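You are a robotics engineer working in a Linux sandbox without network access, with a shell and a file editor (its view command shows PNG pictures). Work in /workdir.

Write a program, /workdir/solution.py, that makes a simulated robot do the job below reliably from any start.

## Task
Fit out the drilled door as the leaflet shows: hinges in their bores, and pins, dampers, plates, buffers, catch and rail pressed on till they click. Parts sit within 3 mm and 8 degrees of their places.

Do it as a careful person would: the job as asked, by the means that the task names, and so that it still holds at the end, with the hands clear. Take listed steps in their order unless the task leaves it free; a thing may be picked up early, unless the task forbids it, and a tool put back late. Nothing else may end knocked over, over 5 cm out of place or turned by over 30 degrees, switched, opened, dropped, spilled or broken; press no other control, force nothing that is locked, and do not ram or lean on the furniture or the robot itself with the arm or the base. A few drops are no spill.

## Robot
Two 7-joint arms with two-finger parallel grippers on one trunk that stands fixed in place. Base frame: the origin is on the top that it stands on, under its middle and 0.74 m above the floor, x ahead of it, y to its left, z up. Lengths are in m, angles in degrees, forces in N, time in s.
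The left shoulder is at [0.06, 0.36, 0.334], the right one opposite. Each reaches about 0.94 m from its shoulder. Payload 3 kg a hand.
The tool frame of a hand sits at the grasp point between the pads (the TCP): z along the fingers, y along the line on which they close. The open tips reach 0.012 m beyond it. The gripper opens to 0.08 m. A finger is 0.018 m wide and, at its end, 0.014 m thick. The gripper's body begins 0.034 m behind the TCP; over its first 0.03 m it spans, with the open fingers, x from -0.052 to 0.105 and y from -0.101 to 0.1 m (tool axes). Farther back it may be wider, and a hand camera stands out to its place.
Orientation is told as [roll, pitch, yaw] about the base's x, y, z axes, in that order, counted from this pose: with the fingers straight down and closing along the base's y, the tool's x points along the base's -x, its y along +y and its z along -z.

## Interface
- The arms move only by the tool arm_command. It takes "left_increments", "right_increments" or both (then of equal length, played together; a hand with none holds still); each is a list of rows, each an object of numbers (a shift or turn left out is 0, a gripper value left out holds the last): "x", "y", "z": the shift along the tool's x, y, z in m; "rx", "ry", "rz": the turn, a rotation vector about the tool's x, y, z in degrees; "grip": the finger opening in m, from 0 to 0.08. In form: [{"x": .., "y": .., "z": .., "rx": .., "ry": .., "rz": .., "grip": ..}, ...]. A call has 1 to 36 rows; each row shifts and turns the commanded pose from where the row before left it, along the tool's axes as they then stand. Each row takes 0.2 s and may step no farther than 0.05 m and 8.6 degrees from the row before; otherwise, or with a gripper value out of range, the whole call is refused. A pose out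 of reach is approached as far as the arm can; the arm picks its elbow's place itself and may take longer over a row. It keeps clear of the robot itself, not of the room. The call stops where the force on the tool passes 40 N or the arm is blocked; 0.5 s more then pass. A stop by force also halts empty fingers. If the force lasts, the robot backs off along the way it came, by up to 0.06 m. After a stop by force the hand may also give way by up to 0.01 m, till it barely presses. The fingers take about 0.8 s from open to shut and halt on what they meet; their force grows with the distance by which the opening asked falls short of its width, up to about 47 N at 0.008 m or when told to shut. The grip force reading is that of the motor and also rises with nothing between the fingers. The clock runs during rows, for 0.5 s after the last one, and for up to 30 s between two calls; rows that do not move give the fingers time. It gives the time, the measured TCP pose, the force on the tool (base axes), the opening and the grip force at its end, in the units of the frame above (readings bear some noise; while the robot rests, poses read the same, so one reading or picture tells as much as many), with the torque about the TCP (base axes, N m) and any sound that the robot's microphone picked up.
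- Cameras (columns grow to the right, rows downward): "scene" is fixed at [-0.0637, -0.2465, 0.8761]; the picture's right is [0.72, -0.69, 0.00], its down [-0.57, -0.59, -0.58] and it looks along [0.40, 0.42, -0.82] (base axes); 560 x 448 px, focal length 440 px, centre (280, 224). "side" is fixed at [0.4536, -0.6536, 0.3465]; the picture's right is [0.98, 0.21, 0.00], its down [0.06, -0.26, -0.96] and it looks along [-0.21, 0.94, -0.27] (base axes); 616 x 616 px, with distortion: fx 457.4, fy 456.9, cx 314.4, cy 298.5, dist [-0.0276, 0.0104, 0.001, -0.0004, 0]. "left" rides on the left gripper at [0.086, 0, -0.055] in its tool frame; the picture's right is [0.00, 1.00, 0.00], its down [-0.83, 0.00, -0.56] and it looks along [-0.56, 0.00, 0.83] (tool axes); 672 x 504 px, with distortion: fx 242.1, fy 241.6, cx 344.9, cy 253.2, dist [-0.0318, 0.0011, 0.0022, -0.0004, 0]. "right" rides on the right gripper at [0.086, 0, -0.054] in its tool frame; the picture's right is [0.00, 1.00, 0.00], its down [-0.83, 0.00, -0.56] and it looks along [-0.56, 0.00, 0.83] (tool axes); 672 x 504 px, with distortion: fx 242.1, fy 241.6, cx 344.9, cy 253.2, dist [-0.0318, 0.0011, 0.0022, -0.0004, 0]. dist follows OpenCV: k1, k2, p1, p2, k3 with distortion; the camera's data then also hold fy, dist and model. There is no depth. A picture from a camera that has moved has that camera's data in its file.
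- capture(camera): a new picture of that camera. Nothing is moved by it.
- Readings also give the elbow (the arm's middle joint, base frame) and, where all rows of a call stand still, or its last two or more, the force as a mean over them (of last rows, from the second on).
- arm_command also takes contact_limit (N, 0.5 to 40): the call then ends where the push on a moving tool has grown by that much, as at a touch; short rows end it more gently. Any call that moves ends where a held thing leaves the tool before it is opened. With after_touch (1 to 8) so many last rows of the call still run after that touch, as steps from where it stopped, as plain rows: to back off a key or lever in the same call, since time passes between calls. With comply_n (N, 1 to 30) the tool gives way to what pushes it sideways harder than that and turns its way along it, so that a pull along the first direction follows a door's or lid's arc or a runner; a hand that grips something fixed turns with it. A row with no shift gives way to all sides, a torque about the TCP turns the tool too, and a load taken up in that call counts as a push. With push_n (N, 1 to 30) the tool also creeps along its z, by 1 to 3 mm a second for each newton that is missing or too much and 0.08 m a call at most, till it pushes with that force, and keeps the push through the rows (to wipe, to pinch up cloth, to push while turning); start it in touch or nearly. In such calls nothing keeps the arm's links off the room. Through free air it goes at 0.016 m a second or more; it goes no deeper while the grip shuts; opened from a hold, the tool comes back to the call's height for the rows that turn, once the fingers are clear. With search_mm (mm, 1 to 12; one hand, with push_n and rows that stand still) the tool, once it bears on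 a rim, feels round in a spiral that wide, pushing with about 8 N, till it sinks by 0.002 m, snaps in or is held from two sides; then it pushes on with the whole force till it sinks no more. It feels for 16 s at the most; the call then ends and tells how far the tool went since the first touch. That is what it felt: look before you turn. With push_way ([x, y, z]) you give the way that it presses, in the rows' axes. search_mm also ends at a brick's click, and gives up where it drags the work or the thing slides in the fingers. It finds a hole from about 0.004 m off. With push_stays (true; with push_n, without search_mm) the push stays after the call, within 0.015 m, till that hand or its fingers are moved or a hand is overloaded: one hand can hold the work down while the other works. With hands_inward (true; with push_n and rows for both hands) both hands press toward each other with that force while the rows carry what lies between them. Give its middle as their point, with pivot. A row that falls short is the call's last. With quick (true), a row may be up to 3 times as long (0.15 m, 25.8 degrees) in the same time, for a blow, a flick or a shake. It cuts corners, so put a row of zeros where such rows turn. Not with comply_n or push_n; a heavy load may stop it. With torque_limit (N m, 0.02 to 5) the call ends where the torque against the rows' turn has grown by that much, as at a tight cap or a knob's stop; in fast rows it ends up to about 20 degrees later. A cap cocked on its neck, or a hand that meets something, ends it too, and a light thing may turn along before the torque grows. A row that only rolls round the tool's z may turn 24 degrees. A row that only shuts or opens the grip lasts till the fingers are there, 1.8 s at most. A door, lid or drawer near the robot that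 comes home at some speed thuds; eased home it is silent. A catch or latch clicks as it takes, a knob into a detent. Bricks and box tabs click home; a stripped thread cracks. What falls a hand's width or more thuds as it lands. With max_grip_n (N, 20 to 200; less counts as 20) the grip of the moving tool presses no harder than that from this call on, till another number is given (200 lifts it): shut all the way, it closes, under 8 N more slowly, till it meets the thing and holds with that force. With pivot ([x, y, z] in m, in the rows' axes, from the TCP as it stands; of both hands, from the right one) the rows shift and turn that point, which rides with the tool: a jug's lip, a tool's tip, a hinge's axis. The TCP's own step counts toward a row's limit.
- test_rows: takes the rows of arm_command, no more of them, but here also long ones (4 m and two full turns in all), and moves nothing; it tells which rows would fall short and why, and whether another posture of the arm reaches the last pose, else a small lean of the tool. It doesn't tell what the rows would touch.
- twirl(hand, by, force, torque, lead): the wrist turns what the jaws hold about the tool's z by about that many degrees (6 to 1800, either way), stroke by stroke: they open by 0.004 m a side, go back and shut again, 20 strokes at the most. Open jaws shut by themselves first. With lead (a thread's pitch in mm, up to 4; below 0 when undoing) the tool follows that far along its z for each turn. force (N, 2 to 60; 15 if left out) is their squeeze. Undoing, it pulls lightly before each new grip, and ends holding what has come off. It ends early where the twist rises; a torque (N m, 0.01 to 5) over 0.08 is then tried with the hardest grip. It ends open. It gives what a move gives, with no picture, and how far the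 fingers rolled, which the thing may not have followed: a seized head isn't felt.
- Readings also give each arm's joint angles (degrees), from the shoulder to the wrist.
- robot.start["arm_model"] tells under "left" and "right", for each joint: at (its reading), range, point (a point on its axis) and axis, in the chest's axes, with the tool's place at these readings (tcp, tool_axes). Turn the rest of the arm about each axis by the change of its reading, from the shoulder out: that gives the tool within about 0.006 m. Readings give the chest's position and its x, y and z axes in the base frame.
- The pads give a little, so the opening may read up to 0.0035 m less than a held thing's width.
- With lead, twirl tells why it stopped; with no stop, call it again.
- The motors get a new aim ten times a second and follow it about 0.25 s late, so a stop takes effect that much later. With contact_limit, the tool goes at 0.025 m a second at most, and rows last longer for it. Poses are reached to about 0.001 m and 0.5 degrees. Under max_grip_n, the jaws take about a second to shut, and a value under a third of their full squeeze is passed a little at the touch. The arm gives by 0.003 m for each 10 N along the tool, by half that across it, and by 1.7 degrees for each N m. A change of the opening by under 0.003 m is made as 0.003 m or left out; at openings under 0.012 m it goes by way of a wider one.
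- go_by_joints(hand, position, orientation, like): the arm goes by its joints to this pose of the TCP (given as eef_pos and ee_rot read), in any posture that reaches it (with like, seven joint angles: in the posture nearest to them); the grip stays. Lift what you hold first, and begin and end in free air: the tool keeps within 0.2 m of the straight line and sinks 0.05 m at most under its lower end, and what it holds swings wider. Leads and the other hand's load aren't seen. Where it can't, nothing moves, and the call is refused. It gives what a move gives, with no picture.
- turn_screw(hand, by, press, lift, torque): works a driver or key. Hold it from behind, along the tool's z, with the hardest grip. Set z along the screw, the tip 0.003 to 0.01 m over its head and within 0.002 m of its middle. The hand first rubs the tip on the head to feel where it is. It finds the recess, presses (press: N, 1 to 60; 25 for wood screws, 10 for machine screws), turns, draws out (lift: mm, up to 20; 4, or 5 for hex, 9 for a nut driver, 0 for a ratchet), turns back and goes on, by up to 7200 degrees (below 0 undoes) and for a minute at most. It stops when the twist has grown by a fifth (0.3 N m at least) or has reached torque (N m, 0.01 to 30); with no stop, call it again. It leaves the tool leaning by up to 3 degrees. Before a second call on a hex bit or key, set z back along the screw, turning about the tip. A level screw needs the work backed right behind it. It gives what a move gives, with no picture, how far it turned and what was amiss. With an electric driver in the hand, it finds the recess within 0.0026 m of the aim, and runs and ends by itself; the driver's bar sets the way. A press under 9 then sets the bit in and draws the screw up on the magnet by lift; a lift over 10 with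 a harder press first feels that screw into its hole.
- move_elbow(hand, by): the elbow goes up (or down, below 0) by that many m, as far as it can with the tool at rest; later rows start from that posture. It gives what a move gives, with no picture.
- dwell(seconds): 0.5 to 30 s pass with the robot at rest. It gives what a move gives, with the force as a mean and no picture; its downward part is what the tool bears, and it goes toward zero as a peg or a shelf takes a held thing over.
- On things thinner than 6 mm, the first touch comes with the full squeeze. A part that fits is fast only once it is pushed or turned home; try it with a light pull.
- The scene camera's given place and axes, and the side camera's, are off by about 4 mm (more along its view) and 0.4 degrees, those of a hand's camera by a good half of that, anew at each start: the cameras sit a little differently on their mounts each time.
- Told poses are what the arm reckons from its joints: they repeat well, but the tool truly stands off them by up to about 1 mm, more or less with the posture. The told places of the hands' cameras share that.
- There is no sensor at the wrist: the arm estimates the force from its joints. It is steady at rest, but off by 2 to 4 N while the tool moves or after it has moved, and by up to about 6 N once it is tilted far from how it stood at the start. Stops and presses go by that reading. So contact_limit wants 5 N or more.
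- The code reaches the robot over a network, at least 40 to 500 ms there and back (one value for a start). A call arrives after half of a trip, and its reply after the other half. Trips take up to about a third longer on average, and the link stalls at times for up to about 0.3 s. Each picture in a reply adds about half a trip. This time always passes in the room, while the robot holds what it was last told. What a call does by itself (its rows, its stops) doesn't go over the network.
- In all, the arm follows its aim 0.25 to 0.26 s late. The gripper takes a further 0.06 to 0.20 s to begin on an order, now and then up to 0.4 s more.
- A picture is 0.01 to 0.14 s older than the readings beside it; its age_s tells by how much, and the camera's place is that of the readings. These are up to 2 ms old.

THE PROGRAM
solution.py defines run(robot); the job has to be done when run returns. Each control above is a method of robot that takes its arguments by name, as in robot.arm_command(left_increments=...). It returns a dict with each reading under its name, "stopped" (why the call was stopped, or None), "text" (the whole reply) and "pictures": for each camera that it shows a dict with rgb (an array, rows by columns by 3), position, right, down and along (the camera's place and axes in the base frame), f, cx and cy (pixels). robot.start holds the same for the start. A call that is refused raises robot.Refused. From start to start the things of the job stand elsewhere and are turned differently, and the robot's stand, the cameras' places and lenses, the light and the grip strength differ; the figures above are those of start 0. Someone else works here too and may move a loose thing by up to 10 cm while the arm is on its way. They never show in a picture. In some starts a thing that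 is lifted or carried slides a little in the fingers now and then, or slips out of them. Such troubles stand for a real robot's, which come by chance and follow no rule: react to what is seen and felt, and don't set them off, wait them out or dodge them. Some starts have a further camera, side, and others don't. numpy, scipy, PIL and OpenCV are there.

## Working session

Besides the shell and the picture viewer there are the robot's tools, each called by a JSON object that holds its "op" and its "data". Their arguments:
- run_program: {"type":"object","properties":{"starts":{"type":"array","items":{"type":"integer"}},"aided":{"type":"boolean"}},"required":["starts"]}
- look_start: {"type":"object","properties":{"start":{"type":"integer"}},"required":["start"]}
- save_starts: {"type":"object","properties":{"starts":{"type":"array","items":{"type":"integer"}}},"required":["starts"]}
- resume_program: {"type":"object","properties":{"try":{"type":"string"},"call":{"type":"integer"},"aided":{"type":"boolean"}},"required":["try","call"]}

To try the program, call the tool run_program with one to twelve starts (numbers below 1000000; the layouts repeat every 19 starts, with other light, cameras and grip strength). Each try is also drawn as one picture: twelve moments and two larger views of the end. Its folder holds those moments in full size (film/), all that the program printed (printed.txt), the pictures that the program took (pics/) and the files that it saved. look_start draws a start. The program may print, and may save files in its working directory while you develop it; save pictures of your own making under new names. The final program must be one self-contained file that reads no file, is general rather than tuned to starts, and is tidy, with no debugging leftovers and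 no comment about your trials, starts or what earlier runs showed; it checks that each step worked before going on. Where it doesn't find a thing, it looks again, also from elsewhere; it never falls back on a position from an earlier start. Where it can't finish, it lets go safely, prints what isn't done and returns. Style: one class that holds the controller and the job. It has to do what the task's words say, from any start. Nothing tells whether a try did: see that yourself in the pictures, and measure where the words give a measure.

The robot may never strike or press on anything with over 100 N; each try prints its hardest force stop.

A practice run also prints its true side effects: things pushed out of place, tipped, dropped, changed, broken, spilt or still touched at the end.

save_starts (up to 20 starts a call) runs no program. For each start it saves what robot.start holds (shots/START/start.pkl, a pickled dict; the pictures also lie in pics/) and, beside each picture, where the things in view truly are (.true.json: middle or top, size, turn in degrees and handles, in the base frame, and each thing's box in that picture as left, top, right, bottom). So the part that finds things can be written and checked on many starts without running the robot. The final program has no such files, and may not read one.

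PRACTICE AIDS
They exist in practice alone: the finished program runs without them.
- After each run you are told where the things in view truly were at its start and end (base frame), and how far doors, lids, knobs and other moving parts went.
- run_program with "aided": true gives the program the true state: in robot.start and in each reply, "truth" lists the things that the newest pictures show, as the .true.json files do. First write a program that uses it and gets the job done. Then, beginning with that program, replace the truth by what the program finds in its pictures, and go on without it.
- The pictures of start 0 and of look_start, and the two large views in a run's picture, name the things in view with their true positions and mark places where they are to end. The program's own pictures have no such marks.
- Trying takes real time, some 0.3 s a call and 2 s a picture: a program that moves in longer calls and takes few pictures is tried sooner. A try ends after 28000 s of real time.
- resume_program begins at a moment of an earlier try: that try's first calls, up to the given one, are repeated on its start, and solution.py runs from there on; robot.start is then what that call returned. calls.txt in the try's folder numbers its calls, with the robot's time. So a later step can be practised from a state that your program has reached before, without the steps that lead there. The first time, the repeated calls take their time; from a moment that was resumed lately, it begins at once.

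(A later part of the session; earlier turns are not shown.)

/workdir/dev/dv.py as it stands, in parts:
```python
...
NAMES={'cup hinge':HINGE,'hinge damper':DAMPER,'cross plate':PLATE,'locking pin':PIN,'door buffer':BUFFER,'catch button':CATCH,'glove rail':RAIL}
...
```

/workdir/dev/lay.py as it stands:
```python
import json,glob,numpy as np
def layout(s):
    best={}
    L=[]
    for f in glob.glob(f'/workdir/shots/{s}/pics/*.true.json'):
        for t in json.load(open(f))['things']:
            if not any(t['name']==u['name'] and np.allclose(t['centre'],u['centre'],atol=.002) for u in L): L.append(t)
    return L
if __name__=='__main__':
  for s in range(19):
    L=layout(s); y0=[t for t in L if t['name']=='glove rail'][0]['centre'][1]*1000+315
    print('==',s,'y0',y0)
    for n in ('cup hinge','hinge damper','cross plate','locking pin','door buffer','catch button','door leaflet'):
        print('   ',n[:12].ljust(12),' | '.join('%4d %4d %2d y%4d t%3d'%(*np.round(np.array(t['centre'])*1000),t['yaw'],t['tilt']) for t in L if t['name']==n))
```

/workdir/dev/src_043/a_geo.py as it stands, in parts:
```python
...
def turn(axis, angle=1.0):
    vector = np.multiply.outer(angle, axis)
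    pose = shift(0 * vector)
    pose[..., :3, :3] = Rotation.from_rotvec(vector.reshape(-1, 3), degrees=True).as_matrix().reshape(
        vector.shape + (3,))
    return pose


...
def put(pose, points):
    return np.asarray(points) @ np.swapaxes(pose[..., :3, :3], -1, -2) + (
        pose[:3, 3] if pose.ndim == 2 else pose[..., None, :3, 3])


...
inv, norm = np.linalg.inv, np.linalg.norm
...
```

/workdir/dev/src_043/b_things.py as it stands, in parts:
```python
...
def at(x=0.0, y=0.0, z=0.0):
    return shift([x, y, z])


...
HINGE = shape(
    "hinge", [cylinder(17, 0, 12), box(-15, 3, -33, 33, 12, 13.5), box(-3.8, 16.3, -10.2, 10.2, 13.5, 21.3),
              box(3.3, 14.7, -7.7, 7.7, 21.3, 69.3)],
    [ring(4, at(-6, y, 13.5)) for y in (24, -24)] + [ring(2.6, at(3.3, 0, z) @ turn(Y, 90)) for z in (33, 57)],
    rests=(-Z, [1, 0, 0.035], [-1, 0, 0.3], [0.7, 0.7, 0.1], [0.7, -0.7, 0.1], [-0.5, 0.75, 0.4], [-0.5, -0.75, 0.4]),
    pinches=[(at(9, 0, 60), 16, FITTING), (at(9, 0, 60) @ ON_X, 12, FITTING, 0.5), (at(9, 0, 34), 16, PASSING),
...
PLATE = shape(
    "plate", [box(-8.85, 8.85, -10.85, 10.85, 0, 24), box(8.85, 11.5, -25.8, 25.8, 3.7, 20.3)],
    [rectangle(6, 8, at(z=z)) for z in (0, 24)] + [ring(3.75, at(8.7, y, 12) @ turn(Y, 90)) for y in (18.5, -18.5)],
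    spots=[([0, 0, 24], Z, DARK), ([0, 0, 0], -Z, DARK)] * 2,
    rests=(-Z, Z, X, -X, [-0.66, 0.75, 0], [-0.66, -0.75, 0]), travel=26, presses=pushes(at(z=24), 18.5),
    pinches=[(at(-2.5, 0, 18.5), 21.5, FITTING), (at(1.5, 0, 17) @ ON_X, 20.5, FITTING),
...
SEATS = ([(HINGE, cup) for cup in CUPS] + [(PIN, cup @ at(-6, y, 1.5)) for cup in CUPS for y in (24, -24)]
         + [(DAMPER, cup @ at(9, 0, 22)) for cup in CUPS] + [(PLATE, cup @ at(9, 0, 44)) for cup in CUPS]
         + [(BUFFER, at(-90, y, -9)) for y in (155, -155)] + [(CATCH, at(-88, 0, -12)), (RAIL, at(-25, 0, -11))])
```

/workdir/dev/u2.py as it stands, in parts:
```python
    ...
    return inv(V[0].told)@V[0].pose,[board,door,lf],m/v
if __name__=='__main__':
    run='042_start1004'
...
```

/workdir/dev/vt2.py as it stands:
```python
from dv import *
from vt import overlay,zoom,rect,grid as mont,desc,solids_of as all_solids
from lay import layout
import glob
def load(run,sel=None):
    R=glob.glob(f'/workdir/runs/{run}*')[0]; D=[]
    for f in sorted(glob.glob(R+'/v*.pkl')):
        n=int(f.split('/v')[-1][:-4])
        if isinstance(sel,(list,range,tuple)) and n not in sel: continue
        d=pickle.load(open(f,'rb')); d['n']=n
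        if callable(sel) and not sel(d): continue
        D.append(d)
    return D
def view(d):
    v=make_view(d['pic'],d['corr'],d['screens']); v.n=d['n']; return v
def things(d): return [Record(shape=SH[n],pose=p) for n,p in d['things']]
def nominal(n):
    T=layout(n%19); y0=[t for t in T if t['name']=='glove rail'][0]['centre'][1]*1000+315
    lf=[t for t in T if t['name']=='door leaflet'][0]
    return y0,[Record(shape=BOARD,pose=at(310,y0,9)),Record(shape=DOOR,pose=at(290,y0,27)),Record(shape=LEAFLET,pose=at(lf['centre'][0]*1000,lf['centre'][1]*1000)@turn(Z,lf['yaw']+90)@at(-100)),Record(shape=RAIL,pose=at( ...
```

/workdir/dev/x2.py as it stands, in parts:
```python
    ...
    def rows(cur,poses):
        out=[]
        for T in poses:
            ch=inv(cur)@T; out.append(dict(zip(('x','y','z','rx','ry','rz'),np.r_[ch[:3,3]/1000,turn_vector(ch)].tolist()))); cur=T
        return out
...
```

{"op": "run_program", "data": {"starts": [1004,1012,1013,1014,1015,1016,1017,1018,1019,1020,1021,1022]}}

```text
start 1004: the program ran to its end; ended at 2053 s after 1070 calls; force stops 1, the hardest at 43 N; side effects: none; picture: runs/043_start1004/film.png
truly, at the start (base frame, m): cup hinge middle [0.528, 0.485, 0.016], turned -74.0 degrees; cup hinge middle [0.325, 0.345, 0.044], turned -90.0 degrees; hinge damper middle [0.402, 0.337, 0.02], turned -108.0 degrees; cross plate middle [0.236, 0.34, 0.021], turned -90.0 degrees; hinge damper middle [0.203, 0.464, 0.02], turned -97.0 degrees; cross plate middle [0.264, 0.449, 0.021], turned 127.0 degrees; locking pin middle [0.195, -0.145, 0.024], turned -90.0 degrees; locking pin middle [0.332, -0.118, 0.015], turned 6.0 degrees; locking pin middle [0.287, -0.145, 0.024], turned -90.0 degrees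; locking pin middle [0.196, -0.184, 0.015], turned 36.0 degrees; door buffer middle [0.21, -0.311, 0.007], turned -51.0 degrees; door buffer middle [0.338, -0.28, 0.016], turned 127.0 degrees; catch button middle [0.127, -0.249, 0.011], turned 18.0 degrees; glove rail middle [0.31, -0.22, 0.04], turned 0.0 degrees; door leaflet middle [0.577, 0.106, 0.133], turned -92.0 degrees; drilled door middle [0.29, 0.095, 0.018], turned -90.0 degrees
truly, at the end (base frame, m): cup hinge middle [0.378, -0.011, 0.05], turned -90.0 degrees; cup hinge middle [0.379, 0.199, 0.05], turned -91.0 degrees; hinge damper middle [0.382, 0.199, 0.048], turned -90.0 degrees; cross plate middle [0.39, 0.199, 0.071], turned -89.0 degrees; hinge damper middle [0.381, -0.011, 0.048], turned -90.0 degrees; cross plate middle [0.389, -0.01, 0.071], turned -90.0 degrees; locking pin middle [0.372, -0.035, 0.028], turned -16.0 degrees; locking pin middle [0.372, 0.175, 0.028], turned -166.0 degrees; locking pin middle [0.373, 0.223, 0.028], turned -45.0 degrees; locking pin middle [0.372, 0.013, 0.028], turned -106.0 degrees; door buffer middle [0.201, -0.06, 0.028], turned -89.0 degrees; door buffer middle [0.201, 0.25, 0.028], turned -59.0 degrees; catch button middle [0.203, 0.095, 0.026], turned 90.0 degrees; glove rail middle [0.266, 0.095, 0.042], turned -90.0 degrees; chopstick middle [0.176, -0.67, 0.002], turned -90.0 degrees; chopstick middle [0.16, -0.67, 0.002], turned -90.0 degrees
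Trying again: no place to look from
Trying again: the damper has slid in the fingers
Trying again: the damper cannot be fitted as it is held
Trying again: the hands cannot meet
Trying again: the hands cannot meet
Trying again: the damper cannot be fitted as it is held
Trying again: the plate is not where it was
Trying again: no place to look from
Trying again: the buffer has slid in the fingers
Trying again: the buffer cannot be fitted as it is held
Trying again: the buffer is not seen between the fingers
Trying again: the buffer cannot be fitted as it is held
Trying again: the buffer does not click
Trying again: the catch has slipped away
The door is fitted out.

start 1012: the program ran to its end; ended at 2348 s after 1119 calls; force stops 1, the hardest at 42 N; side effects: none; picture: runs/043_start1012/film.png
truly, at the start (base frame, m): cup hinge middle [0.211, 0.521, 0.044], turned -74.0 degrees; cup hinge middle [0.327, 0.482, 0.044], turned 89.0 degrees; hinge damper middle [0.574, 0.454, 0.011], turned -99.0 degrees; cross plate middle [0.236, 0.44, 0.021], turned -90.0 degrees; hinge damper middle [0.274, 0.641, 0.011], turned 169.0 degrees; cross plate middle [0.447, 0.569, 0.021], turned -76.0 degrees; locking pin middle [0.342, -0.074, 0.015], turned 124.0 degrees; locking pin middle [0.326, -0.02, 0.015], turned 26.0 degrees; locking pin middle [0.184, -0.072, 0.015], turned 98.0 degrees; locking pin middle [0.141, -0.101, 0.006], turned -141.0 degrees; door buffer middle [0.385, -0.173, 0.016], turned 165.0 degrees; door buffer middle [0.437, -0.148, 0.016], turned 84.0 degrees; catch button middle [0.326, -0.2, 0.011], turned 151.0 degrees; glove rail middle [0.31, -0.12, 0.04], turned 0.0 degrees; door leaflet middle [0.576, 0.205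, 0.133], turned -92.0 degrees; green kit board middle [0.31, 0.195, 0.013], turned -90.0 degrees
truly, at the end (base frame, m): cup hinge middle [0.378, 0.091, 0.05], turned -90.0 degrees; cup hinge middle [0.381, 0.3, 0.05], turned -90.0 degrees; hinge damper middle [0.381, 0.091, 0.048], turned -90.0 degrees; cross plate middle [0.393, 0.301, 0.071], turned -90.0 degrees; hinge damper middle [0.383, 0.3, 0.048], turned -90.0 degrees; cross plate middle [0.389, 0.091, 0.071], turned -91.0 degrees; locking pin middle [0.372, 0.066, 0.028], turned 104.0 degrees; door buffer middle [0.201, 0.04, 0.028], turned 158.0 degrees; door buffer middle [0.2, 0.35, 0.028], turned 127.0 degrees; catch button middle [0.203, 0.195, 0.026], turned 128.0 degrees; glove rail middle [0.266, 0.195, 0.042], turned -90.0 degrees; chopstick middle [0.176, -0.57, 0.002], turned -90.0 degrees; chopstick middle [0.16, -0.57, 0.002], turned -90.0 degrees; spoon middle [0.12, -0.569, 0.003], turned -90.0 degrees
Trying again: the hinge does not go in
Trying again: no place to look from
Trying again: no place to look from
Trying again: the damper does not go in
Trying again: no free way for the left arm
Trying again: no place to look from
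Trying again: the catch has slipped away
Trying again: the rail has slipped away
The door is fitted out.

start 1013: the program ran to its end; ended at 1517 s after 894 calls; force stops 0; side effects: none; picture: runs/043_start1013/film.png
truly, at the start (base frame, m): cup hinge middle [0.405, 0.538, 0.016], turned -14.0 degrees; cup hinge middle [0.325, 0.345, 0.044], turned -90.0 degrees; hinge damper middle [0.513, 0.381, 0.011], turned 145.0 degrees; cross plate middle [0.236, 0.34, 0.021], turned -90.0 degrees; hinge damper middle [0.27, 0.403, 0.02], turned 114.0 degrees; cross plate middle [0.226, 0.488, 0.017], turned -75.0 degrees; locking pin middle [0.328, -0.173, 0.015], turned 74.0 degrees; locking pin middle [0.176, -0.188, 0.015], turned -169.0 degrees; locking pin middle [0.287, -0.145, 0.024], turned -90.0 degrees; locking pin middle [0.238, -0.186, 0.015], turned 52.0 degrees; door buffer middle [0.525, -0.14, 0.007], turned 159.0 degrees; door buffer middle [0.431, 0.03, 0.016], turned 43.0 degrees; catch button middle [0.188, -0.253, 0.02], turned 134.0 degrees; glove rail middle [0.31, -0.22, 0.04], turned 0.0 degrees; door leaflet middle [0.587, 0.126, 0.133], turned -90.0 degrees; green kit board middle [0.31, 0.095, 0.013], turned -90.0 degrees
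truly, at the end (base frame, m): cup hinge middle [0.377, -0.009, 0.05], turned -90.0 degrees; cup hinge middle [0.377, 0.201, 0.05], turned -91.0 degrees; hinge damper middle [0.379, -0.009, 0.048], turned -90.0 degrees; cross plate middle [0.388, -0.009, 0.071], turned -90.0 degrees; hinge damper middle [0.379, 0.201, 0.048], turned -91.0 degrees; cross plate middle [0.387, 0.201, 0.071], turned -91.0 degrees; locking pin middle [0.369, -0.033, 0.029], turned 69.0 degrees; locking pin middle [0.371, 0.225, 0.028], turned -40.0 degrees; locking pin middle [0.369, 0.015, 0.029], turned -149.0 degrees; locking pin middle [0.37, 0.177, 0.028], turned 85.0 degrees; door buffer middle [0.198, -0.058, 0.028], turned 119.0 degrees; door buffer middle [0.199, 0.252, 0.028], turned 68.0 degrees; catch button middle [0.2, 0.097, 0.026], turned 0.0 degrees; glove rail middle [0.263, 0.097, 0.042], turned -90.0 degrees; chopstick middle [0.176, -0.67, 0.002], turned -90.0 degrees; chopstick middle [0.16, -0.67, 0.002], turned -90.0 degrees
The door is fitted out.

start 1014: the program ran to its end; ended at 1808 s after 1050 calls; force stops 1, the hardest at 41 N; side effects: none; picture: runs/043_start1014/film.png
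truly, at the start (base frame, m): cup hinge middle [0.404, 0.327, 0.044], turned 18.0 degrees; cup hinge middle [0.325, 0.295, 0.044], turned -90.0 degrees; hinge damper middle [0.243, 0.498, 0.011], turned -132.0 degrees; cross plate middle [0.236, 0.29, 0.021], turned -90.0 degrees; hinge damper middle [0.462, 0.422, 0.02], turned -67.0 degrees; cross plate middle [0.278, 0.361, 0.021], turned -23.0 degrees; locking pin middle [0.195, -0.195, 0.024], turned -90.0 degrees; locking pin middle [0.223, -0.236, 0.015], turned 18.0 degrees; locking pin middle [0.258, -0.243, 0.015], turned 80.0 degrees; locking pin middle [0.352, -0.169, 0.015], turned -7.0 degrees; door buffer middle [0.35, -0.313, 0.016], turned 38.0 degrees; door buffer middle [0.487, -0.211, 0.007], turned -129.0 degrees; catch button middle [0.398, -0.312, 0.02], turned -179.0 degrees; glove rail middle [0.31, -0.27, 0.04], turned 0.0 degrees; door leaflet middle [0.576, 0.057, 0.133], turned -89.0 degrees; green kit board middle [0.31, 0.045, 0.013], turned -90.0 degrees
truly, at the end (base frame, m): cup hinge middle [0.379, -0.06, 0.05], turned -91.0 degrees; cup hinge middle [0.38, 0.151, 0.05], turned -90.0 degrees; hinge damper middle [0.381, -0.06, 0.048], turned -90.0 degrees; cross plate middle [0.391, 0.151, 0.071], turned -90.0 degrees; hinge damper middle [0.382, 0.151, 0.048], turned -90.0 degrees; cross plate middle [0.39, -0.06, 0.071], turned -91.0 degrees; locking pin middle [0.372, 0.127, 0.028], turned 63.0 degrees; locking pin middle [0.372, -0.083, 0.028], turned 59.0 degrees; locking pin middle [0.372, -0.035, 0.028], turned -91.0 degrees; door buffer middle [0.201, -0.109, 0.028], turned 131.0 degrees; door buffer middle [0.201, 0.201, 0.028], turned 21.0 degrees; catch button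 middle [0.203, 0.046, 0.026], turned -178.0 degrees; glove rail middle [0.266, 0.046, 0.042], turned -90.0 degrees; chopstick middle [0.176, -0.72, 0.002], turned -90.0 degrees; chopstick middle [0.16, -0.72, 0.002], turned -90.0 degrees
Trying again: the hinge has slipped away
Trying again: the pin has been moved
Trying again: the plate has slipped away
Trying again: the plate does not click
Trying again: the rail has been moved
The door is fitted out.

start 1015: the program ran to its end; ended at 1728 s after 913 calls; force stops 0; side effects: none; picture: runs/043_start1015/film.png
truly, at the start (base frame, m): cup hinge middle [0.383, 0.437, 0.044], turned 33.0 degrees; cup hinge middle [0.325, 0.345, 0.044], turned -90.0 degrees; hinge damper middle [0.434, 0.265, 0.02], turned -25.0 degrees; cross plate middle [0.236, 0.34, 0.021], turned -90.0 degrees; hinge damper middle [0.258, 0.534, 0.011], turned 84.0 degrees; cross plate middle [0.21, 0.454, 0.021], turned -123.0 degrees; locking pin middle [0.164, -0.19, 0.015], turned 173.0 degrees; locking pin middle [0.348, -0.187, 0.015], turned -72.0 degrees; locking pin middle [0.234, -0.181, 0.015], turned 34.0 degrees; locking pin middle [0.325, -0.117, 0.015], turned -174.0 degrees; door buffer middle [0.432, -0.007, 0.016], turned -20.0 degrees; door buffer middle [0.275, -0.277, 0.016], turned -159.0 degrees; catch button middle [0.351, -0.307, 0.011], turned 56.0 degrees; glove rail middle [0.31, -0.22, 0.04], turned 0.0 degrees; door leaflet middle [0.587, 0.091, 0.133], turned -90.0 degrees; drilled door middle [0.29, 0.095, 0.018], turned -90.0 degrees
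truly, at the end (base frame, m): cup hinge middle [0.379, 0.202, 0.05], turned -89.0 degrees; cup hinge middle [0.38, -0.008, 0.05], turned -91.0 degrees; hinge damper middle [0.382, -0.008, 0.048], turned -91.0 degrees; cross plate middle [0.39, -0.008, 0.071], turned -91.0 degrees; hinge damper middle [0.381, 0.202, 0.048], turned -89.0 degrees; cross plate middle [0.389, 0.202, 0.071], turned -89.0 degrees; locking pin middle [0.373, 0.178, 0.028], turned 63.0 degrees; locking pin middle [0.373, 0.226, 0.028], turned -77.0 degrees; locking pin middle [0.373, 0.016, 0.028], turned -31.0 degrees; locking pin middle [0.373, -0.032, 0.028], turned 110.0 degrees; door buffer middle [0.201, 0.252, 0.028], turned 148.0 degrees; door buffer middle [0.202, -0.058, 0.028], turned 162.0 degrees; catch button middle [0.203, 0.097, 0.026], turned -110.0 degrees; glove rail middle [0.266, 0.097, 0.042], turned -90.0 degrees; chopstick middle [0.176, -0.67, 0.002], turned -90.0 degrees; chopstick middle [0.16, -0.67, 0.002], turned -90.0 degrees
The door is fitted out.

start 1016: the program ran to its end; ended at 1377 s after 825 calls; force stops 1, the hardest at 40 N; side effects: none; picture: runs/043_start1016/film.png
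truly, at the start (base frame, m): cup hinge middle [0.198, 0.598, 0.038], turned 166.0 degrees; cup hinge middle [0.34, 0.444, 0.044], turned -86.0 degrees; hinge damper middle [0.454, 0.473, 0.02], turned 126.0 degrees; cross plate middle [0.236, 0.44, 0.021], turned -90.0 degrees; hinge damper middle [0.434, 0.527, 0.02], turned -47.0 degrees; cross plate middle [0.353, 0.669, 0.012], turned 48.0 degrees; locking pin middle [0.235, -0.088, 0.015], turned 143.0 degrees; locking pin middle [0.241, -0.045, 0.024], turned -90.0 degrees; locking pin middle [0.338, -0.004, 0.015], turned 50.0 degrees; locking pin middle [0.345, -0.079, 0.015], turned 99.0 degrees; door buffer middle [0.29, -0.234, 0.007], turned 167.0 degrees; door buffer middle [0.142, -0.133, 0.007], turned 113.0 degrees; catch button middle [0.42, -0.165, 0.02], turned 161.0 degrees; glove rail middle [0.31, -0.12, 0.04], turned 0.0 degrees; door leaflet middle [0.565, 0.195, 0.133], turned -90.0 degrees; drilled door middle [0.29, 0.195, 0.018], turned -90.0 degrees
truly, at the end (base frame, m): cup hinge middle [0.38, 0.091, 0.05], turned -91.0 degrees; cup hinge middle [0.379, 0.301, 0.05], turned -90.0 degrees; hinge damper middle [0.382, 0.091, 0.048], turned -90.0 degrees; cross plate middle [0.39, 0.301, 0.071], turned -89.0 degrees; hinge damper middle [0.382, 0.301, 0.048], turned -90.0 degrees; cross plate middle [0.39, 0.091, 0.071], turned -91.0 degrees; locking pin middle [0.373, 0.115, 0.029], turned -101.0 degrees; locking pin middle [0.373, 0.067, 0.028], turned -58.0 degrees; locking pin middle [0.373, 0.325, 0.028], turned -70.0 degrees; locking pin middle [0.373, 0.277, 0.028], turned 92.0 degrees; door buffer middle [0.201, 0.041, 0.028], turned 163.0 degrees; door buffer middle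 [0.201, 0.351, 0.028], turned -179.0 degrees; catch button middle [0.203, 0.196, 0.026], turned -168.0 degrees; glove rail middle [0.266, 0.196, 0.042], turned -90.0 degrees; chopstick middle [0.176, -0.57, 0.002], turned -90.0 degrees; chopstick middle [0.16, -0.57, 0.002], turned -90.0 degrees
Trying again: the damper has been moved
Trying again: the damper is not where it was
Trying again: no free way for the left arm
The door is fitted out.

start 1017: the program ran to its end; ended at 1696 s after 1002 calls; force stops 0; side effects: none; picture: runs/043_start1017/film.png
truly, at the start (base frame, m): cup hinge middle [0.375, 0.514, 0.035], turned 60.0 degrees; cup hinge middle [0.325, 0.345, 0.044], turned -90.0 degrees; hinge damper middle [0.2, 0.422, 0.02], turned 31.0 degrees; cross plate middle [0.236, 0.34, 0.021], turned -90.0 degrees; hinge damper middle [0.101, 0.506, 0.011], turned 104.0 degrees; cross plate middle [0.4, 0.365, 0.021], turned -127.0 degrees; locking pin middle [0.177, -0.173, 0.015], turned -9.0 degrees; locking pin middle [0.351, -0.118, 0.015], turned -67.0 degrees; locking pin middle [0.208, -0.174, 0.015], turned -51.0 degrees; locking pin middle [0.324, -0.168, 0.015], turned -9.0 degrees; door buffer middle [0.453, -0.17, 0.016], turned -166.0 degrees; door buffer middle [0.504, -0.207, 0.007], turned 158.0 degrees; catch button middle [0.439, -0.093, 0.02], turned 108.0 degrees; glove rail middle [0.31, -0.22, 0.04], turned 0.0 degrees; door leaflet middle [0.572, 0.11, 0.133], turned -92.0 degrees; green kit board middle [0.31, 0.095, 0.013], turned -90.0 degrees
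truly, at the end (base frame, m): cup hinge middle [0.378, -0.011, 0.05], turned -90.0 degrees; cup hinge middle [0.379, 0.199, 0.05], turned -91.0 degrees; hinge damper middle [0.381, -0.011, 0.048], turned -90.0 degrees; cross plate middle [0.39, 0.199, 0.071], turned -91.0 degrees; hinge damper middle [0.381, 0.199, 0.048], turned -90.0 degrees; cross plate middle [0.389, -0.011, 0.071], turned -90.0 degrees; locking pin middle [0.372, 0.175, 0.028], turned 92.0 degrees; locking pin middle [0.372, 0.013, 0.028], turned 100.0 degrees; locking pin middle [0.372, -0.035, 0.028], turned 154.0 degrees; door buffer middle [0.2, -0.061, 0.028], turned 120.0 degrees; door buffer middle [0.2, 0.249, 0.028], turned 136.0 degrees; catch button middle [0.202, 0.094, 0.026], turned -46.0 degrees; glove rail middle [0.265, 0.094, 0.042], turned -90.0 degrees; chopstick middle [0.176, -0.67, 0.002], turned -90.0 degrees; chopstick middle [0.16, -0.67, 0.002], turned -90.0 degrees; spoon middle [0.12, -0.669, 0.003], turned -90.0 degrees
Trying again: the hinge has slipped away
Trying again: the damper has slipped away
The door is fitted out.

start 1018: the program ran to its end; ended at 1750 s after 926 calls; force stops 0; side effects: none; picture: runs/043_start1018/film.png
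truly, at the start (base frame, m): cup hinge middle [0.39, 0.564, 0.044], turned -12.0 degrees; cup hinge middle [0.325, 0.445, 0.044], turned -90.0 degrees; hinge damper middle [0.325, 0.598, 0.011], turned 173.0 degrees; cross plate middle [0.222, 0.482, 0.021], turned 107.0 degrees; hinge damper middle [0.127, 0.534, 0.011], turned -100.0 degrees; cross plate middle [0.229, 0.573, 0.021], turned 50.0 degrees; locking pin middle [0.195, -0.045, 0.024], turned -90.0 degrees; locking pin middle [0.164, -0.088, 0.015], turned 64.0 degrees; locking pin middle [0.287, -0.045, 0.024], turned -90.0 degrees; locking pin middle [0.271, -0.088, 0.015], turned 65.0 degrees; door buffer middle [0.271, -0.165, 0.016], turned 172.0 degrees; door buffer middle [0.449, -0.075, 0.016], turned 85.0 degrees; catch button middle [0.156, -0.178, 0.02], turned -30.0 degrees; glove rail middle [0.31, -0.12, 0.04], turned 0.0 degrees; door leaflet middle [0.565, 0.195, 0.133], turned -90.0 degrees
truly, at the end (base frame, m): cup hinge middle [0.38, 0.089, 0.05], turned -89.0 degrees; cup hinge middle [0.379, 0.299, 0.05], turned -89.0 degrees; hinge damper middle [0.382, 0.089, 0.048], turned -89.0 degrees; cross plate middle [0.391, 0.089, 0.071], turned -89.0 degrees; hinge damper middle [0.382, 0.299, 0.048], turned -88.0 degrees; cross plate middle [0.39, 0.299, 0.071], turned -89.0 degrees; locking pin middle [0.373, 0.113, 0.028], turned -44.0 degrees; locking pin middle [0.373, 0.065, 0.028], turned 94.0 degrees; locking pin middle [0.372, 0.323, 0.028], turned -42.0 degrees; locking pin middle [0.373, 0.275, 0.028], turned 69.0 degrees; door buffer middle [0.202, 0.039, 0.028], turned 30.0 degrees; door buffer middle [0.201, 0.349, 0.028], turned -168.0 degrees; catch button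 middle [0.203, 0.194, 0.026], turned -151.0 degrees; glove rail middle [0.266, 0.194, 0.042], turned -90.0 degrees; chopstick middle [0.176, -0.57, 0.002], turned -90.0 degrees; chopstick middle [0.16, -0.57, 0.002], turned -90.0 degrees
Trying again: the pin has been moved
Trying again: the pin is not where it was
Trying again: the pin has slipped away
Trying again: no free way for the left arm
Trying again: no place to look from
The door is fitted out.

start 1019: the program ran to its end; ended at 1489 s after 920 calls; force stops 1, the hardest at 40 N; side effects: none; picture: runs/043_start1019/film.png
truly, at the start (base frame, m): cup hinge middle [0.322, 0.498, 0.038], turned 146.0 degrees; cup hinge middle [0.322, 0.373, 0.044], turned -5.0 degrees; hinge damper middle [0.495, 0.428, 0.011], turned 93.0 degrees; cross plate middle [0.236, 0.34, 0.021], turned -90.0 degrees; hinge damper middle [0.487, 0.513, 0.011], turned -8.0 degrees; cross plate middle [0.409, 0.365, 0.021], turned 23.0 degrees; locking pin middle [0.235, -0.19, 0.015], turned 120.0 degrees; locking pin middle [0.159, -0.173, 0.015], turned 21.0 degrees; locking pin middle [0.309, -0.179, 0.015], turned 25.0 degrees; locking pin middle [0.201, -0.175, 0.015], turned 36.0 degrees; door buffer middle [0.158, -0.269, 0.016], turned 58.0 degrees; door buffer middle [0.481, -0.221, 0.01], turned 34.0 degrees; catch button middle [0.478, -0.176, 0.011], turned -46.0 degrees; glove rail middle [0.31, -0.22, 0.04], turned 0.0 degrees; door leaflet middle [0.576, 0.093, 0.133], turned -89.0 degrees; green kit board middle [0.31, 0.095, 0.013], turned -90.0 degrees
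truly, at the end (base frame, m): cup hinge middle [0.379, -0.008, 0.05], turned -91.0 degrees; cup hinge middle [0.379, 0.202, 0.05], turned -90.0 degrees; hinge damper middle [0.381, 0.202, 0.048], turned -90.0 degrees; cross plate middle [0.389, 0.202, 0.071], turned -92.0 degrees; hinge damper middle [0.382, -0.008, 0.048], turned -91.0 degrees; cross plate middle [0.39, -0.008, 0.071], turned -91.0 degrees; locking pin middle [0.373, 0.015, 0.028], turned -72.0 degrees; locking pin middle [0.373, 0.177, 0.028], turned 48.0 degrees; locking pin middle [0.373, 0.225, 0.028], turned -110.0 degrees; locking pin middle [0.373, -0.033, 0.028], turned 51.0 degrees; door buffer middle [0.201, -0.059, 0.028], turned 134.0 degrees; door buffer middle [0.201, 0.251, 0.028], turned 28.0 degrees; catch button middle [0.203, 0.096, 0.026], turned -16.0 degrees; glove rail middle [0.266, 0.096, 0.042], turned -90.0 degrees; chopstick middle [0.176, -0.67, 0.002], turned -90.0 degrees; chopstick middle [0.16, -0.67, 0.002], turned -90.0 degrees
Trying again: the damper has been moved
Trying again: the damper is not where it was
Trying again: the buffer has slid in the fingers
The door is fitted out.

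start 1020: the program ran to its end; ended at 1470 s after 850 calls; force stops 0; side effects: none; picture: runs/043_start1020/film.png
truly, at the start (base frame, m): cup hinge middle [0.188, 0.564, 0.044], turned -162.0 degrees; cup hinge middle [0.325, 0.445, 0.044], turned -90.0 degrees; hinge damper middle [0.366, 0.508, 0.02], turned -76.0 degrees; cross plate middle [0.236, 0.44, 0.021], turned -90.0 degrees; hinge damper middle [0.473, 0.504, 0.017], turned -104.0 degrees; cross plate middle [0.485, 0.618, 0.012], turned 167.0 degrees; locking pin middle [0.348, -0.018, 0.015], turned -82.0 degrees; locking pin middle [0.063, 0.068, 0.006], turned -69.0 degrees; locking pin middle [0.287, -0.045, 0.024], turned -90.0 degrees; locking pin middle [0.349, -0.078, 0.015], turned 154.0 degrees; door buffer middle [0.441, 0.114, 0.016], turned 131.0 degrees; door buffer middle [0.405, -0.084, 0.016], turned 82.0 degrees; catch button middle [0.148, -0.143, 0.011], turned 52.0 degrees; glove rail middle [0.31, -0.12, 0.04], turned 0.0 degrees; door leaflet middle [0.565, 0.195, 0.133], turned -90.0 degrees; green kit board middle [0.31, 0.195, 0.013], turned -90.0 degrees
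truly, at the end (base frame, m): cup hinge middle [0.379, 0.3, 0.05], turned -90.0 degrees; cup hinge middle [0.378, 0.09, 0.05], turned -90.0 degrees; hinge damper middle [0.381, 0.3, 0.048], turned -89.0 degrees; cross plate middle [0.39, 0.3, 0.071], turned -90.0 degrees; hinge damper middle [0.381, 0.09, 0.048], turned -89.0 degrees; cross plate middle [0.389, 0.09, 0.071], turned -90.0 degrees; locking pin middle [0.371, 0.113, 0.029], turned -94.0 degrees; locking pin middle [0.372, 0.323, 0.028], turned -127.0 degrees; locking pin middle [0.372, 0.275, 0.028], turned 105.0 degrees; locking pin middle [0.371, 0.065, 0.028], turned 46.0 degrees; door buffer middle [0.201, 0.35, 0.028], turned 97.0 degrees; door buffer middle [0.199, 0.04, 0.028], turned 101.0 degrees; catch button middle [0.202, 0.195, 0.026], turned -7.0 degrees; glove rail middle [0.265, 0.195, 0.042], turned -90.0 degrees; chopstick middle [0.176, -0.57, 0.002], turned -90.0 degrees; chopstick middle [0.16, -0.57, 0.002], turned -90.0 degrees
Trying again: no place to look from
The door is fitted out.

start 1021: the program ran to its end; ended at 1923 s after 1005 calls; force stops 0; side effects: none; picture: runs/043_start1021/film.png
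truly, at the start (base frame, m): cup hinge middle [0.298, 0.512, 0.016], turned 60.0 degrees; cup hinge middle [0.34, 0.35, 0.044], turned -116.0 degrees; hinge damper middle [0.287, 0.423, 0.02], turned 66.0 degrees; cross plate middle [0.236, 0.34, 0.021], turned -90.0 degrees; hinge damper middle [0.274, 0.487, 0.016], turned -157.0 degrees; cross plate middle [0.461, 0.378, 0.021], turned -87.0 degrees; locking pin middle [0.273, -0.174, 0.015], turned -9.0 degrees; locking pin middle [0.302, -0.174, 0.015], turned 150.0 degrees; locking pin middle [0.24, -0.184, 0.015], turned 126.0 degrees; locking pin middle [0.33, -0.17, 0.015], turned 93.0 degrees; door buffer middle [0.443, -0.118, 0.016], turned -154.0 degrees; door buffer middle [0.343, -0.262, 0.016], turned -171.0 degrees; catch button middle [0.2, -0.281, 0.02], turned 34.0 degrees; glove rail middle [0.31, -0.22, 0.04], turned 0.0 degrees; door leaflet middle [0.573, 0.072, 0.133], turned -88.0 degrees; green kit board middle [0.31, 0.095, 0.013], turned -90.0 degrees
truly, at the end (base frame, m): cup hinge middle [0.379, -0.01, 0.05], turned -90.0 degrees; cup hinge middle [0.379, 0.2, 0.05], turned -90.0 degrees; hinge damper middle [0.381, 0.2, 0.048], turned -89.0 degrees; cross plate middle [0.39, 0.2, 0.071], turned -90.0 degrees; hinge damper middle [0.381, -0.01, 0.048], turned -89.0 degrees; cross plate middle [0.389, -0.01, 0.071], turned -90.0 degrees; locking pin middle [0.372, 0.176, 0.028], turned 29.0 degrees; locking pin middle [0.372, 0.014, 0.028], turned -79.0 degrees; locking pin middle [0.372, 0.224, 0.028], turned -152.0 degrees; locking pin middle [0.372, -0.034, 0.028], turned 44.0 degrees; door buffer middle [0.2, 0.25, 0.028], turned 69.0 degrees; door buffer middle [0.201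, -0.06, 0.028], turned -134.0 degrees; catch button middle [0.202, 0.095, 0.026], turned -86.0 degrees; glove rail middle [0.265, 0.095, 0.042], turned -90.0 degrees; chopstick middle [0.176, -0.67, 0.002], turned -90.0 degrees; chopstick middle [0.16, -0.67, 0.002], turned -90.0 degrees
Trying again: no free way for the left arm
Trying again: no free way for the left arm
Trying again: no free way for the left arm
Trying again: no free way for the left arm
Trying again: no plate within reach
Trying again: no plate within reach
The door is fitted out.

start 1022: the program ran to its end; ended at 1882 s after 949 calls; force stops 0; side effects: none; picture: runs/043_start1022/film.png
truly, at the start (base frame, m): cup hinge middle [0.385, 0.535, 0.035], turned -35.0 degrees; cup hinge middle [0.325, 0.345, 0.044], turned -90.0 degrees; hinge damper middle [0.149, 0.449, 0.018], turned -48.0 degrees; cross plate middle [0.222, 0.383, 0.021], turned 121.0 degrees; hinge damper middle [0.505, 0.361, 0.011], turned 107.0 degrees; cross plate middle [0.245, 0.476, 0.021], turned -137.0 degrees; locking pin middle [0.224, -0.172, 0.015], turned 127.0 degrees; locking pin middle [0.292, -0.174, 0.015], turned 170.0 degrees; locking pin middle [0.287, -0.145, 0.024], turned -90.0 degrees; door buffer middle [0.508, -0.152, 0.007], turned 42.0 degrees; door buffer middle [0.425, -0.042, 0.016], turned 124.0 degrees; catch button middle [0.261, -0.278, 0.02], turned -55.0 degrees; glove rail middle [0.31, -0.22, 0.04], turned 0.0 degrees; door leaflet middle [0.583, 0.097, 0.133], turned -90.0 degrees; drilled door middle [0.29, 0.095, 0.018], turned -90.0 degrees; green kit board middle [0.31, 0.095, 0.013], turned -90.0 degrees
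truly, at the end (base frame, m): cup hinge middle [0.378, -0.011, 0.05], turned -90.0 degrees; cup hinge middle [0.38, 0.199, 0.05], turned -91.0 degrees; hinge damper middle [0.38, -0.011, 0.048], turned -89.0 degrees; cross plate middle [0.389, -0.011, 0.071], turned -90.0 degrees; hinge damper middle [0.382, 0.199, 0.048], turned -91.0 degrees; cross plate middle [0.39, 0.199, 0.071], turned -90.0 degrees; locking pin middle [0.372, 0.013, 0.028], turned -15.0 degrees; locking pin middle [0.372, -0.035, 0.028], turned 1.0 degrees; locking pin middle [0.372, 0.175, 0.029], turned 98.0 degrees; door buffer middle [0.201, 0.25, 0.028], turned 6.0 degrees; door buffer middle [0.2, -0.06, 0.028], turned 138.0 degrees; catch button middle [0.203, 0.095, 0.026], turned -174.0 degrees; glove rail middle [0.266, 0.095, 0.042], turned -90.0 degrees; chopstick middle [0.176, -0.67, 0.002], turned -90.0 degrees; chopstick middle [0.16, -0.67, 0.002], turned -90.0 degrees; spoon middle [0.12, -0.669, 0.003], turned -90.0 degrees
truly, parts that move: brown pizza box right front ear turns from 90 (shut) to 0 (open) degrees: -0 at the start, -0 to -0 on the way, -0 at the end; brown pizza box right side turns from 90 (shut) to 0 (open) degrees: 0 at the start, 0 to 0 on the way, 0 at the end
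Trying again: no damper within reach
Trying again: no damper within reach
The door is fitted out.
```

```bash
cd /workdir; ls start0/pics; ls shots | head -3; ls shots/0/pics 2>/dev/null; python3 - <<'EOF'
import json,glob
for f in sorted(glob.glob('/workdir/shots/0/pics/*scene*.true.json'))[:1]:
    d=json.load(open(f))
    print(type(d), len(d)); 
    for t in (d if isinstance(d,list) else d.values()): print(str(t)[:260])
EOF
cat dev/x38.py
```

```text
000_left.json
000_left.png
000_right.json
000_right.png
000_scene.json
000_scene.png
000_side.json
000_side.png
0
1
10
000_left.json
000_left.png
000_left.true.json
000_right.json
000_right.png
000_right.true.json
000_scene.json
000_scene.png
000_scene.true.json
000_side.json
000_side.png
000_side.true.json
<class 'dict'> 2
0.0
[{'name': 'cup hinge', 'centre': [0.205, 0.635, 0.016], 'size': [0.066, 0.034, 0.07], 'yaw': 27.0, 'tilt': 92, 'foot_top_z': [-0.002, 0.035]}, {'name': 'cup hinge', 'centre': [0.325, 0.445, 0.044], 'size': [0.066, 0.034, 0.07], 'yaw': -90.0, 'tilt': 0, 'foot_t
from vt2 import *
import sys
# last seen truth of every seat
for R in sorted(glob.glob('/workdir/runs/%s_*'%sys.argv[1])):
    run=R.split('/')[-1]; n=len(glob.glob(R+'/v*.pkl')); last={}
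    for f in sorted(glob.glob(R+'/v*.pkl'))[-110:]:
        d=pickle.load(open(f,'rb')); door=[p for k,p in d['things'] if k=='door']
        for t in d['truth'] or ():
            for i,(form,pose) in enumerate(SEATS):
                if NAMES.get(t['name']) is form and door:
                    e=np.array(t['centre'])*1000-put(door[0]@pose,form.middle)
                    if norm(e[:2])<8: last[i]=(round(t['centre'][2]*1000),t['tilt'])
    print(run,' '.join('%s%s/%s'%(SEATS[i][0].name[0],*last.get(i,('?','?'))) for i in range(len(SEATS))))
```

View /workdir/runs/043_start1012/film.png

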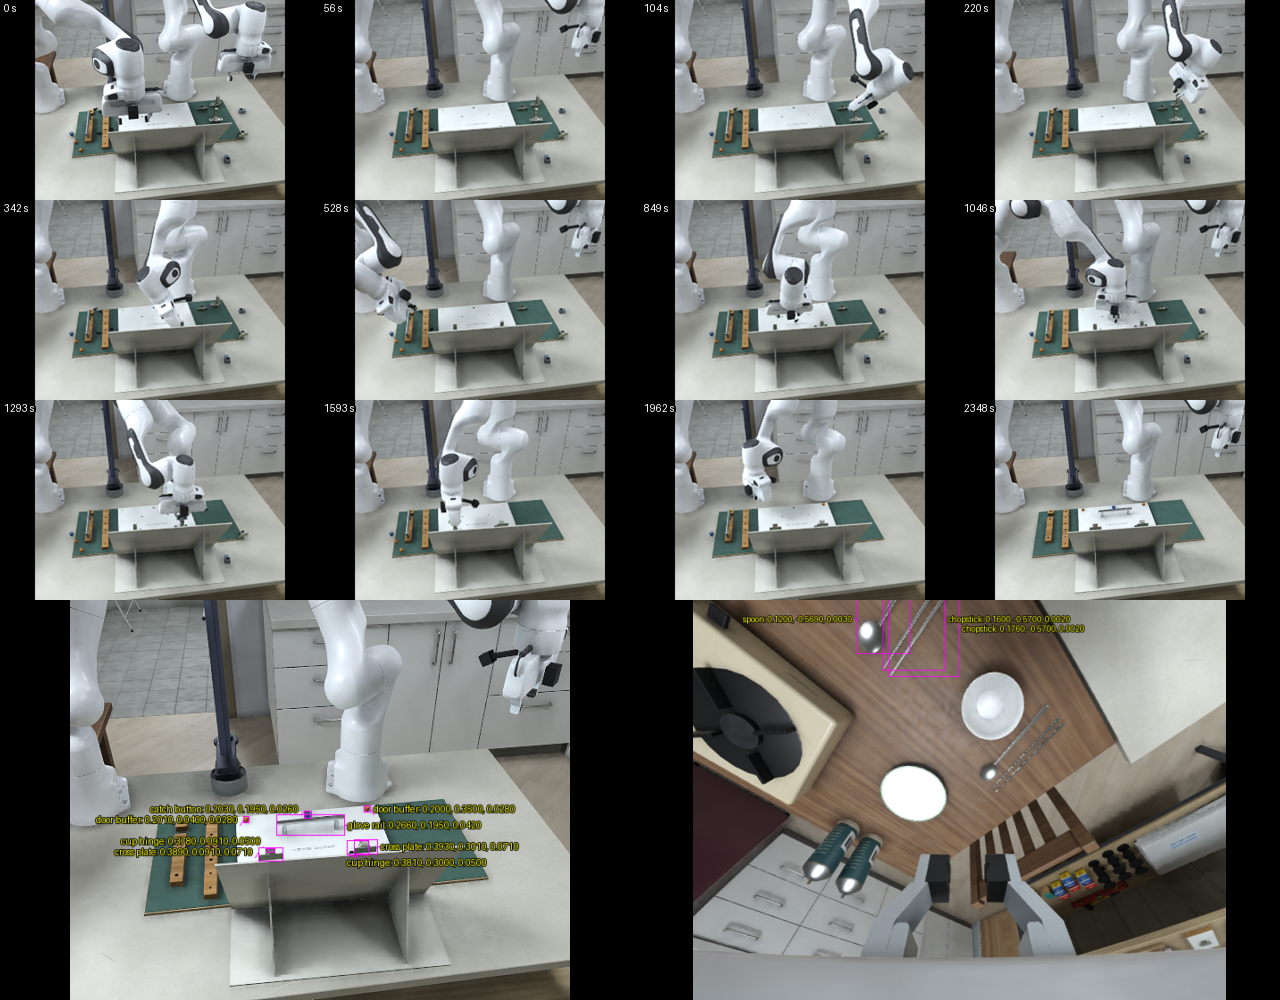

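View /workdir/start0/pics/000_side.png

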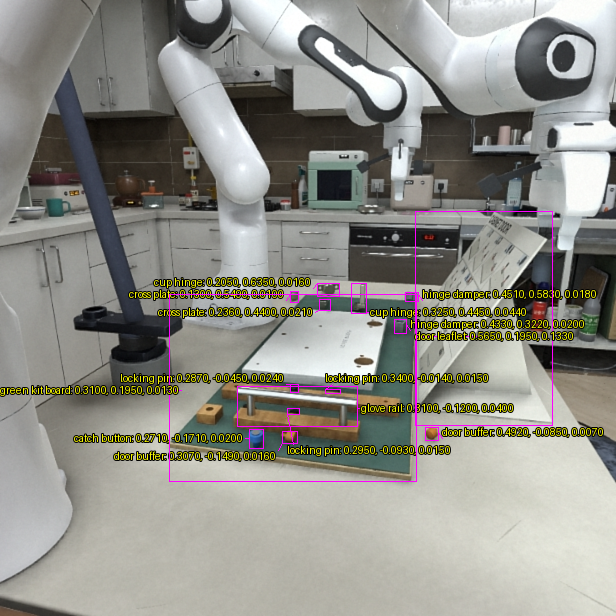

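```bash
cd /workdir/dev; cat > w1.py <<'EOF'
from vt2 import *
import sys,re
from multiprocessing import Pool
def work(R):
    run=R.split('/')[-1]; rows={0:[],1:[]}; door=None
    for f in sorted(glob.glob(R+'/v*.pkl')):
        d=pickle.load(open(f,'rb')); T=d['truth'] or ()
        dm=[p for k,p in d['things'] if k=='door']
        if not dm: continue
        for t in T:
            if t['name']=='drilled door': door=at(*(np.array(t['centre'][:2])*1000),27)@turn(Z,t['yaw']+90)
        D=dm[0]
        def home(i): return [t for t in T if NAMES.get(t['name']) is SEATS[i][0] and norm(np.array(t['centre'])*1000-put(D@SEATS[i][1],SEATS[i][0].middle))<(7 if i not in(2,3,4,5) else 2.5)]
        for h in 0,1:
            t=home(h)
            if t:
                stage=len(home(2+2*h))+len(home(3+2*h)); stage=4 if home(8+h) else 3 if home(6+h) else stage
                e=np.array(t[0]['centre'])*1000-put(D@SEATS[h][1],HINGE.middle)
                p=home(8+h); pe=(np.array(p[0]['centre'])*1000-put(D@SEATS[8+h][1],PLATE.middle)) if p else None
                rows[h].append((stage,t[0]['tilt'],e,pe))
    out=run
    for h in 0,1:
        out+=' |'
        mx=0; S={}
        for st,ti,e,pe in rows[h]: mx=max(mx,st); S.setdefault(mx,[]).append((ti,e,pe))
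        for st in sorted(S): out+=' s%d:%d'%(st,np.median([x[0] for x in S[st]]))
        P=[x[2] for x in S.get(4,[]) if x[2] is not None]
        if P: out+=' hinge %s plate %s'%(np.median([x[1] for x in S[4]],0).round(1)[:2],np.median(P,0).round(1))
    return out
if __name__=='__main__':
    with Pool(2) as p:
        for o in p.imap(work,sum([sorted(glob.glob('/workdir/runs/%s_*'%a)) for a in sys.argv[1:]],[])): print(o,flush=True)
EOF
timeout 560 python3 w1.py 037 035
```

```text
037_start112 | s0:5 s1:1 s2:1 s3:1 s4:3 hinge [1.9 0.4] plate [ 3.3  0.4 -0.2] | s0:3 s1:0 s2:0 s3:0 s4:3 hinge [ 2.3 -0. ] plate [3.8 0.  0. ]
037_start114 | s0:5 s1:0 s2:0 s3:1 s4:1 hinge [ 0.4 -0.9] plate [ 0.7 -1.  -0.2] | s0:6 s1:0 s2:0 s3:1 s4:2 hinge [ 0.6 -2. ] plate [ 1.3 -1.  -0.3]
037_start117 | s0:6 s1:0 s2:0 s3:1 s4:1 hinge [ 1.8 -1. ] plate [ 2.5 -0.9  0.2] | s0:5 s1:0 s2:0 s3:1 s4:2 hinge [ 1.3 -1.2] plate [ 2.3 -1.9  0.1]
037_start121 | s0:1 s1:1 s2:1 s3:2 s4:2 hinge [2.  0.1] plate [2.7 0.1 0.1] | s0:6 s1:0 s2:0 s3:0 s4:1 hinge [1.5 0.1] plate [1.6 0.1 0.1]
037_start125 | s0:2 s1:0 s2:0 s3:1 s4:1 hinge [-0.1 -0.1] plate [ 0.6 -0.2 -0. ] | s0:2 s1:0 s2:0 s3:1 s4:2 hinge [-0.1 -1.1] plate [ 0.6 -1.1 -0.1]
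037_start128 | s0:3 s1:0 s2:0 s3:0 s4:1 hinge [-0.2  0.5] plate [ 0.5  1.  -0.4] | s0:6 s1:0 s2:0 s3:0 s4:2 hinge [-0.   0.5] plate [ 0.7  0.6 -0.4]
037_start131 | s0:1 s1:0 s2:1 s3:2 s4:2 hinge [ 0.8 -0.3] plate [ 1.5  0.7 -0.2] | s0:6 s1:0 s2:0 s3:2 s4:2 hinge [ 0.8 -0.3] plate [ 1.5 -0.3 -0.3]
037_start132 | s0:1 s1:0 s2:0 s3:0 s4:1 hinge [ 2.1 -0.5] plate [ 2.2 -0.5 -0.3] | s0:4 s1:0 s2:0 s3:1 s4:2 hinge [ 1.5 -0.5] plate [ 2.2 -0.5 -0.4]
037_start150 | s0:0 s1:0 s2:1 s3:1 s4:1 hinge [1.  0.5] plate [ 1.6  0.5 -0.5] | s0:2 s1:0 s2:0 s3:1 s4:2 hinge [1.4 1.2] plate [ 2.4  1.4 -0.5]
037_start169 | s0:6 s1:0 s2:0 s3:1 s4:1 hinge [1.  0.1] plate [1.7 0.2 0.1] | s0:6 s1:0 s2:0 s3:1 s4:1 hinge [2.6 0.1] plate [3.3 0.2 0.2]
037_start188 | s0:6 s1:0 s2:0 s3:1 s4:1 hinge [ 1.8 -0.7] plate [ 2.4 -0.7 -0.5] | s0:1 s1:0 s2:0 s3:1 s4:3 hinge [2.7 0.3] plate [ 3.4 -0.8 -0.4]
037_start93 | s0:1 s1:0 s2:1 s3:3 s4:4 hinge [ 2.9 -1.1] plate [ 4.2 -1.2 -0.1] | s0:5 s1:0 s2:0 s3:1 s4:1 hinge [ 0.  -0.2] plate [ 0.3 -0.3 -0.2]
035_start103 | s0:3 s1:0 s3:1 s4:1 hinge [ 0.7 -2.4] plate [ 1.3 -2.3 -0.1] | s0:1 s3:0 s4:1 hinge [ 1.3 -1.9] plate [ 1.8 -2.3  0.1]
035_start104 | s0:6 s1:0 s2:0 s3:1 s4:1 hinge [1.5 0.7] plate [ 2.1  0.7 -0.2] | s0:3 s1:0 s2:0 s3:0 s4:1 hinge [1.4 0.7] plate [ 2.   0.7 -0.2]
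035_start105 | s0:3 s1:0 s2:0 s3:2 s4:2 hinge [-0.2 -0.3] plate [ 0.5 -0.3 -0.1] | s0:6 s1:0 s2:0 s3:1 s4:1 hinge [-0.6 -0.5] plate [-0.1 -0.5 -0.2]
035_start106 | s0:6 s1:0 s2:1 s3:2 s4:1 hinge [ 1.5 -0.9] plate [ 2.2 -1.   0.1] | s0:1 s1:0 s2:0 s3:1 s4:2 hinge [ 1.2 -0.9] plate [ 1.9 -1.   0.2]
035_start107 | s0:4 s1:0 s2:0 s3:3 s4:2 hinge [-0.2 -0.3] plate [ 0.5 -0.3  0. ] | s0:6 s1:0 s2:0 s3:0 s4:1 hinge [-0.3 -0.3] plate [ 0.2 -0.3 -0. ]
035_start108 | s0:1 s1:0 s2:0 s3:0 s4:1 hinge [-0.8 -0.3] plate [-0.2 -0.3 -0.1] | s0:2 s1:0 s2:1 s3:1 s4:2 hinge [-0.2  0.7] plate [0.5 0.7 0.1]
035_start109 | s0:3 s1:0 s2:0 s3:1 s4:1 hinge [-0.3 -0.7] plate [ 0.1 -0.6 -0.2] | s0:6 s1:1 s2:0 s3:1 s4:1 hinge [-0.3 -1.2] plate [ 0.3 -1.2 -0. ]
035_start110 | s0:6 s1:0 s2:0 s3:0 s4:0 hinge [-0.4  0.5] plate [ 0.3  0.4 -0.3] | s0:2 s1:0 s2:0 s3:1 s4:1 hinge [-1.2  0.5] plate [-0.5  0.4 -0.4]
035_start111 | s0:1 s1:0 s2:0 s3:1 s4:2 hinge [ 0.8 -0.1] plate [ 1.5 -0.  -0.1] | s0:1 s1:2 s2:0 s3:2 s4:2 hinge [ 1.5 -0.1] plate [ 2.2 -0.  -0.2]
035_start112 | s0:1 s1:1 s2:0 s3:0 s4:2 hinge [1.4 0. ] plate [ 2.1  1.1 -0. ] | s0:4 s1:0 s2:0 s3:0 s4:4 hinge [ 3.1 -0. ] plate [ 3.7 -0.  -0. ]
035_start92 | s0:6 s1:0 s2:0 s3:3 s4:2 hinge [1.2 0.7] plate [ 2.4  0.8 -0.1] | s0:0 s1:0 s2:0 s3:1 s4:1 hinge [1.5 0.7] plate [ 1.2  0.7 -0. ]
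035_start93 | s0:6 s1:0 s2:0 s3:0 s4:1 hinge [ 2.3 -0.7] plate [ 2.9 -0.8  0. ] | s0:0 s1:0 s2:1 s3:1 s4:3 hinge [ 1.3 -0.7] plate [ 3.  -0.8  0.1]
```

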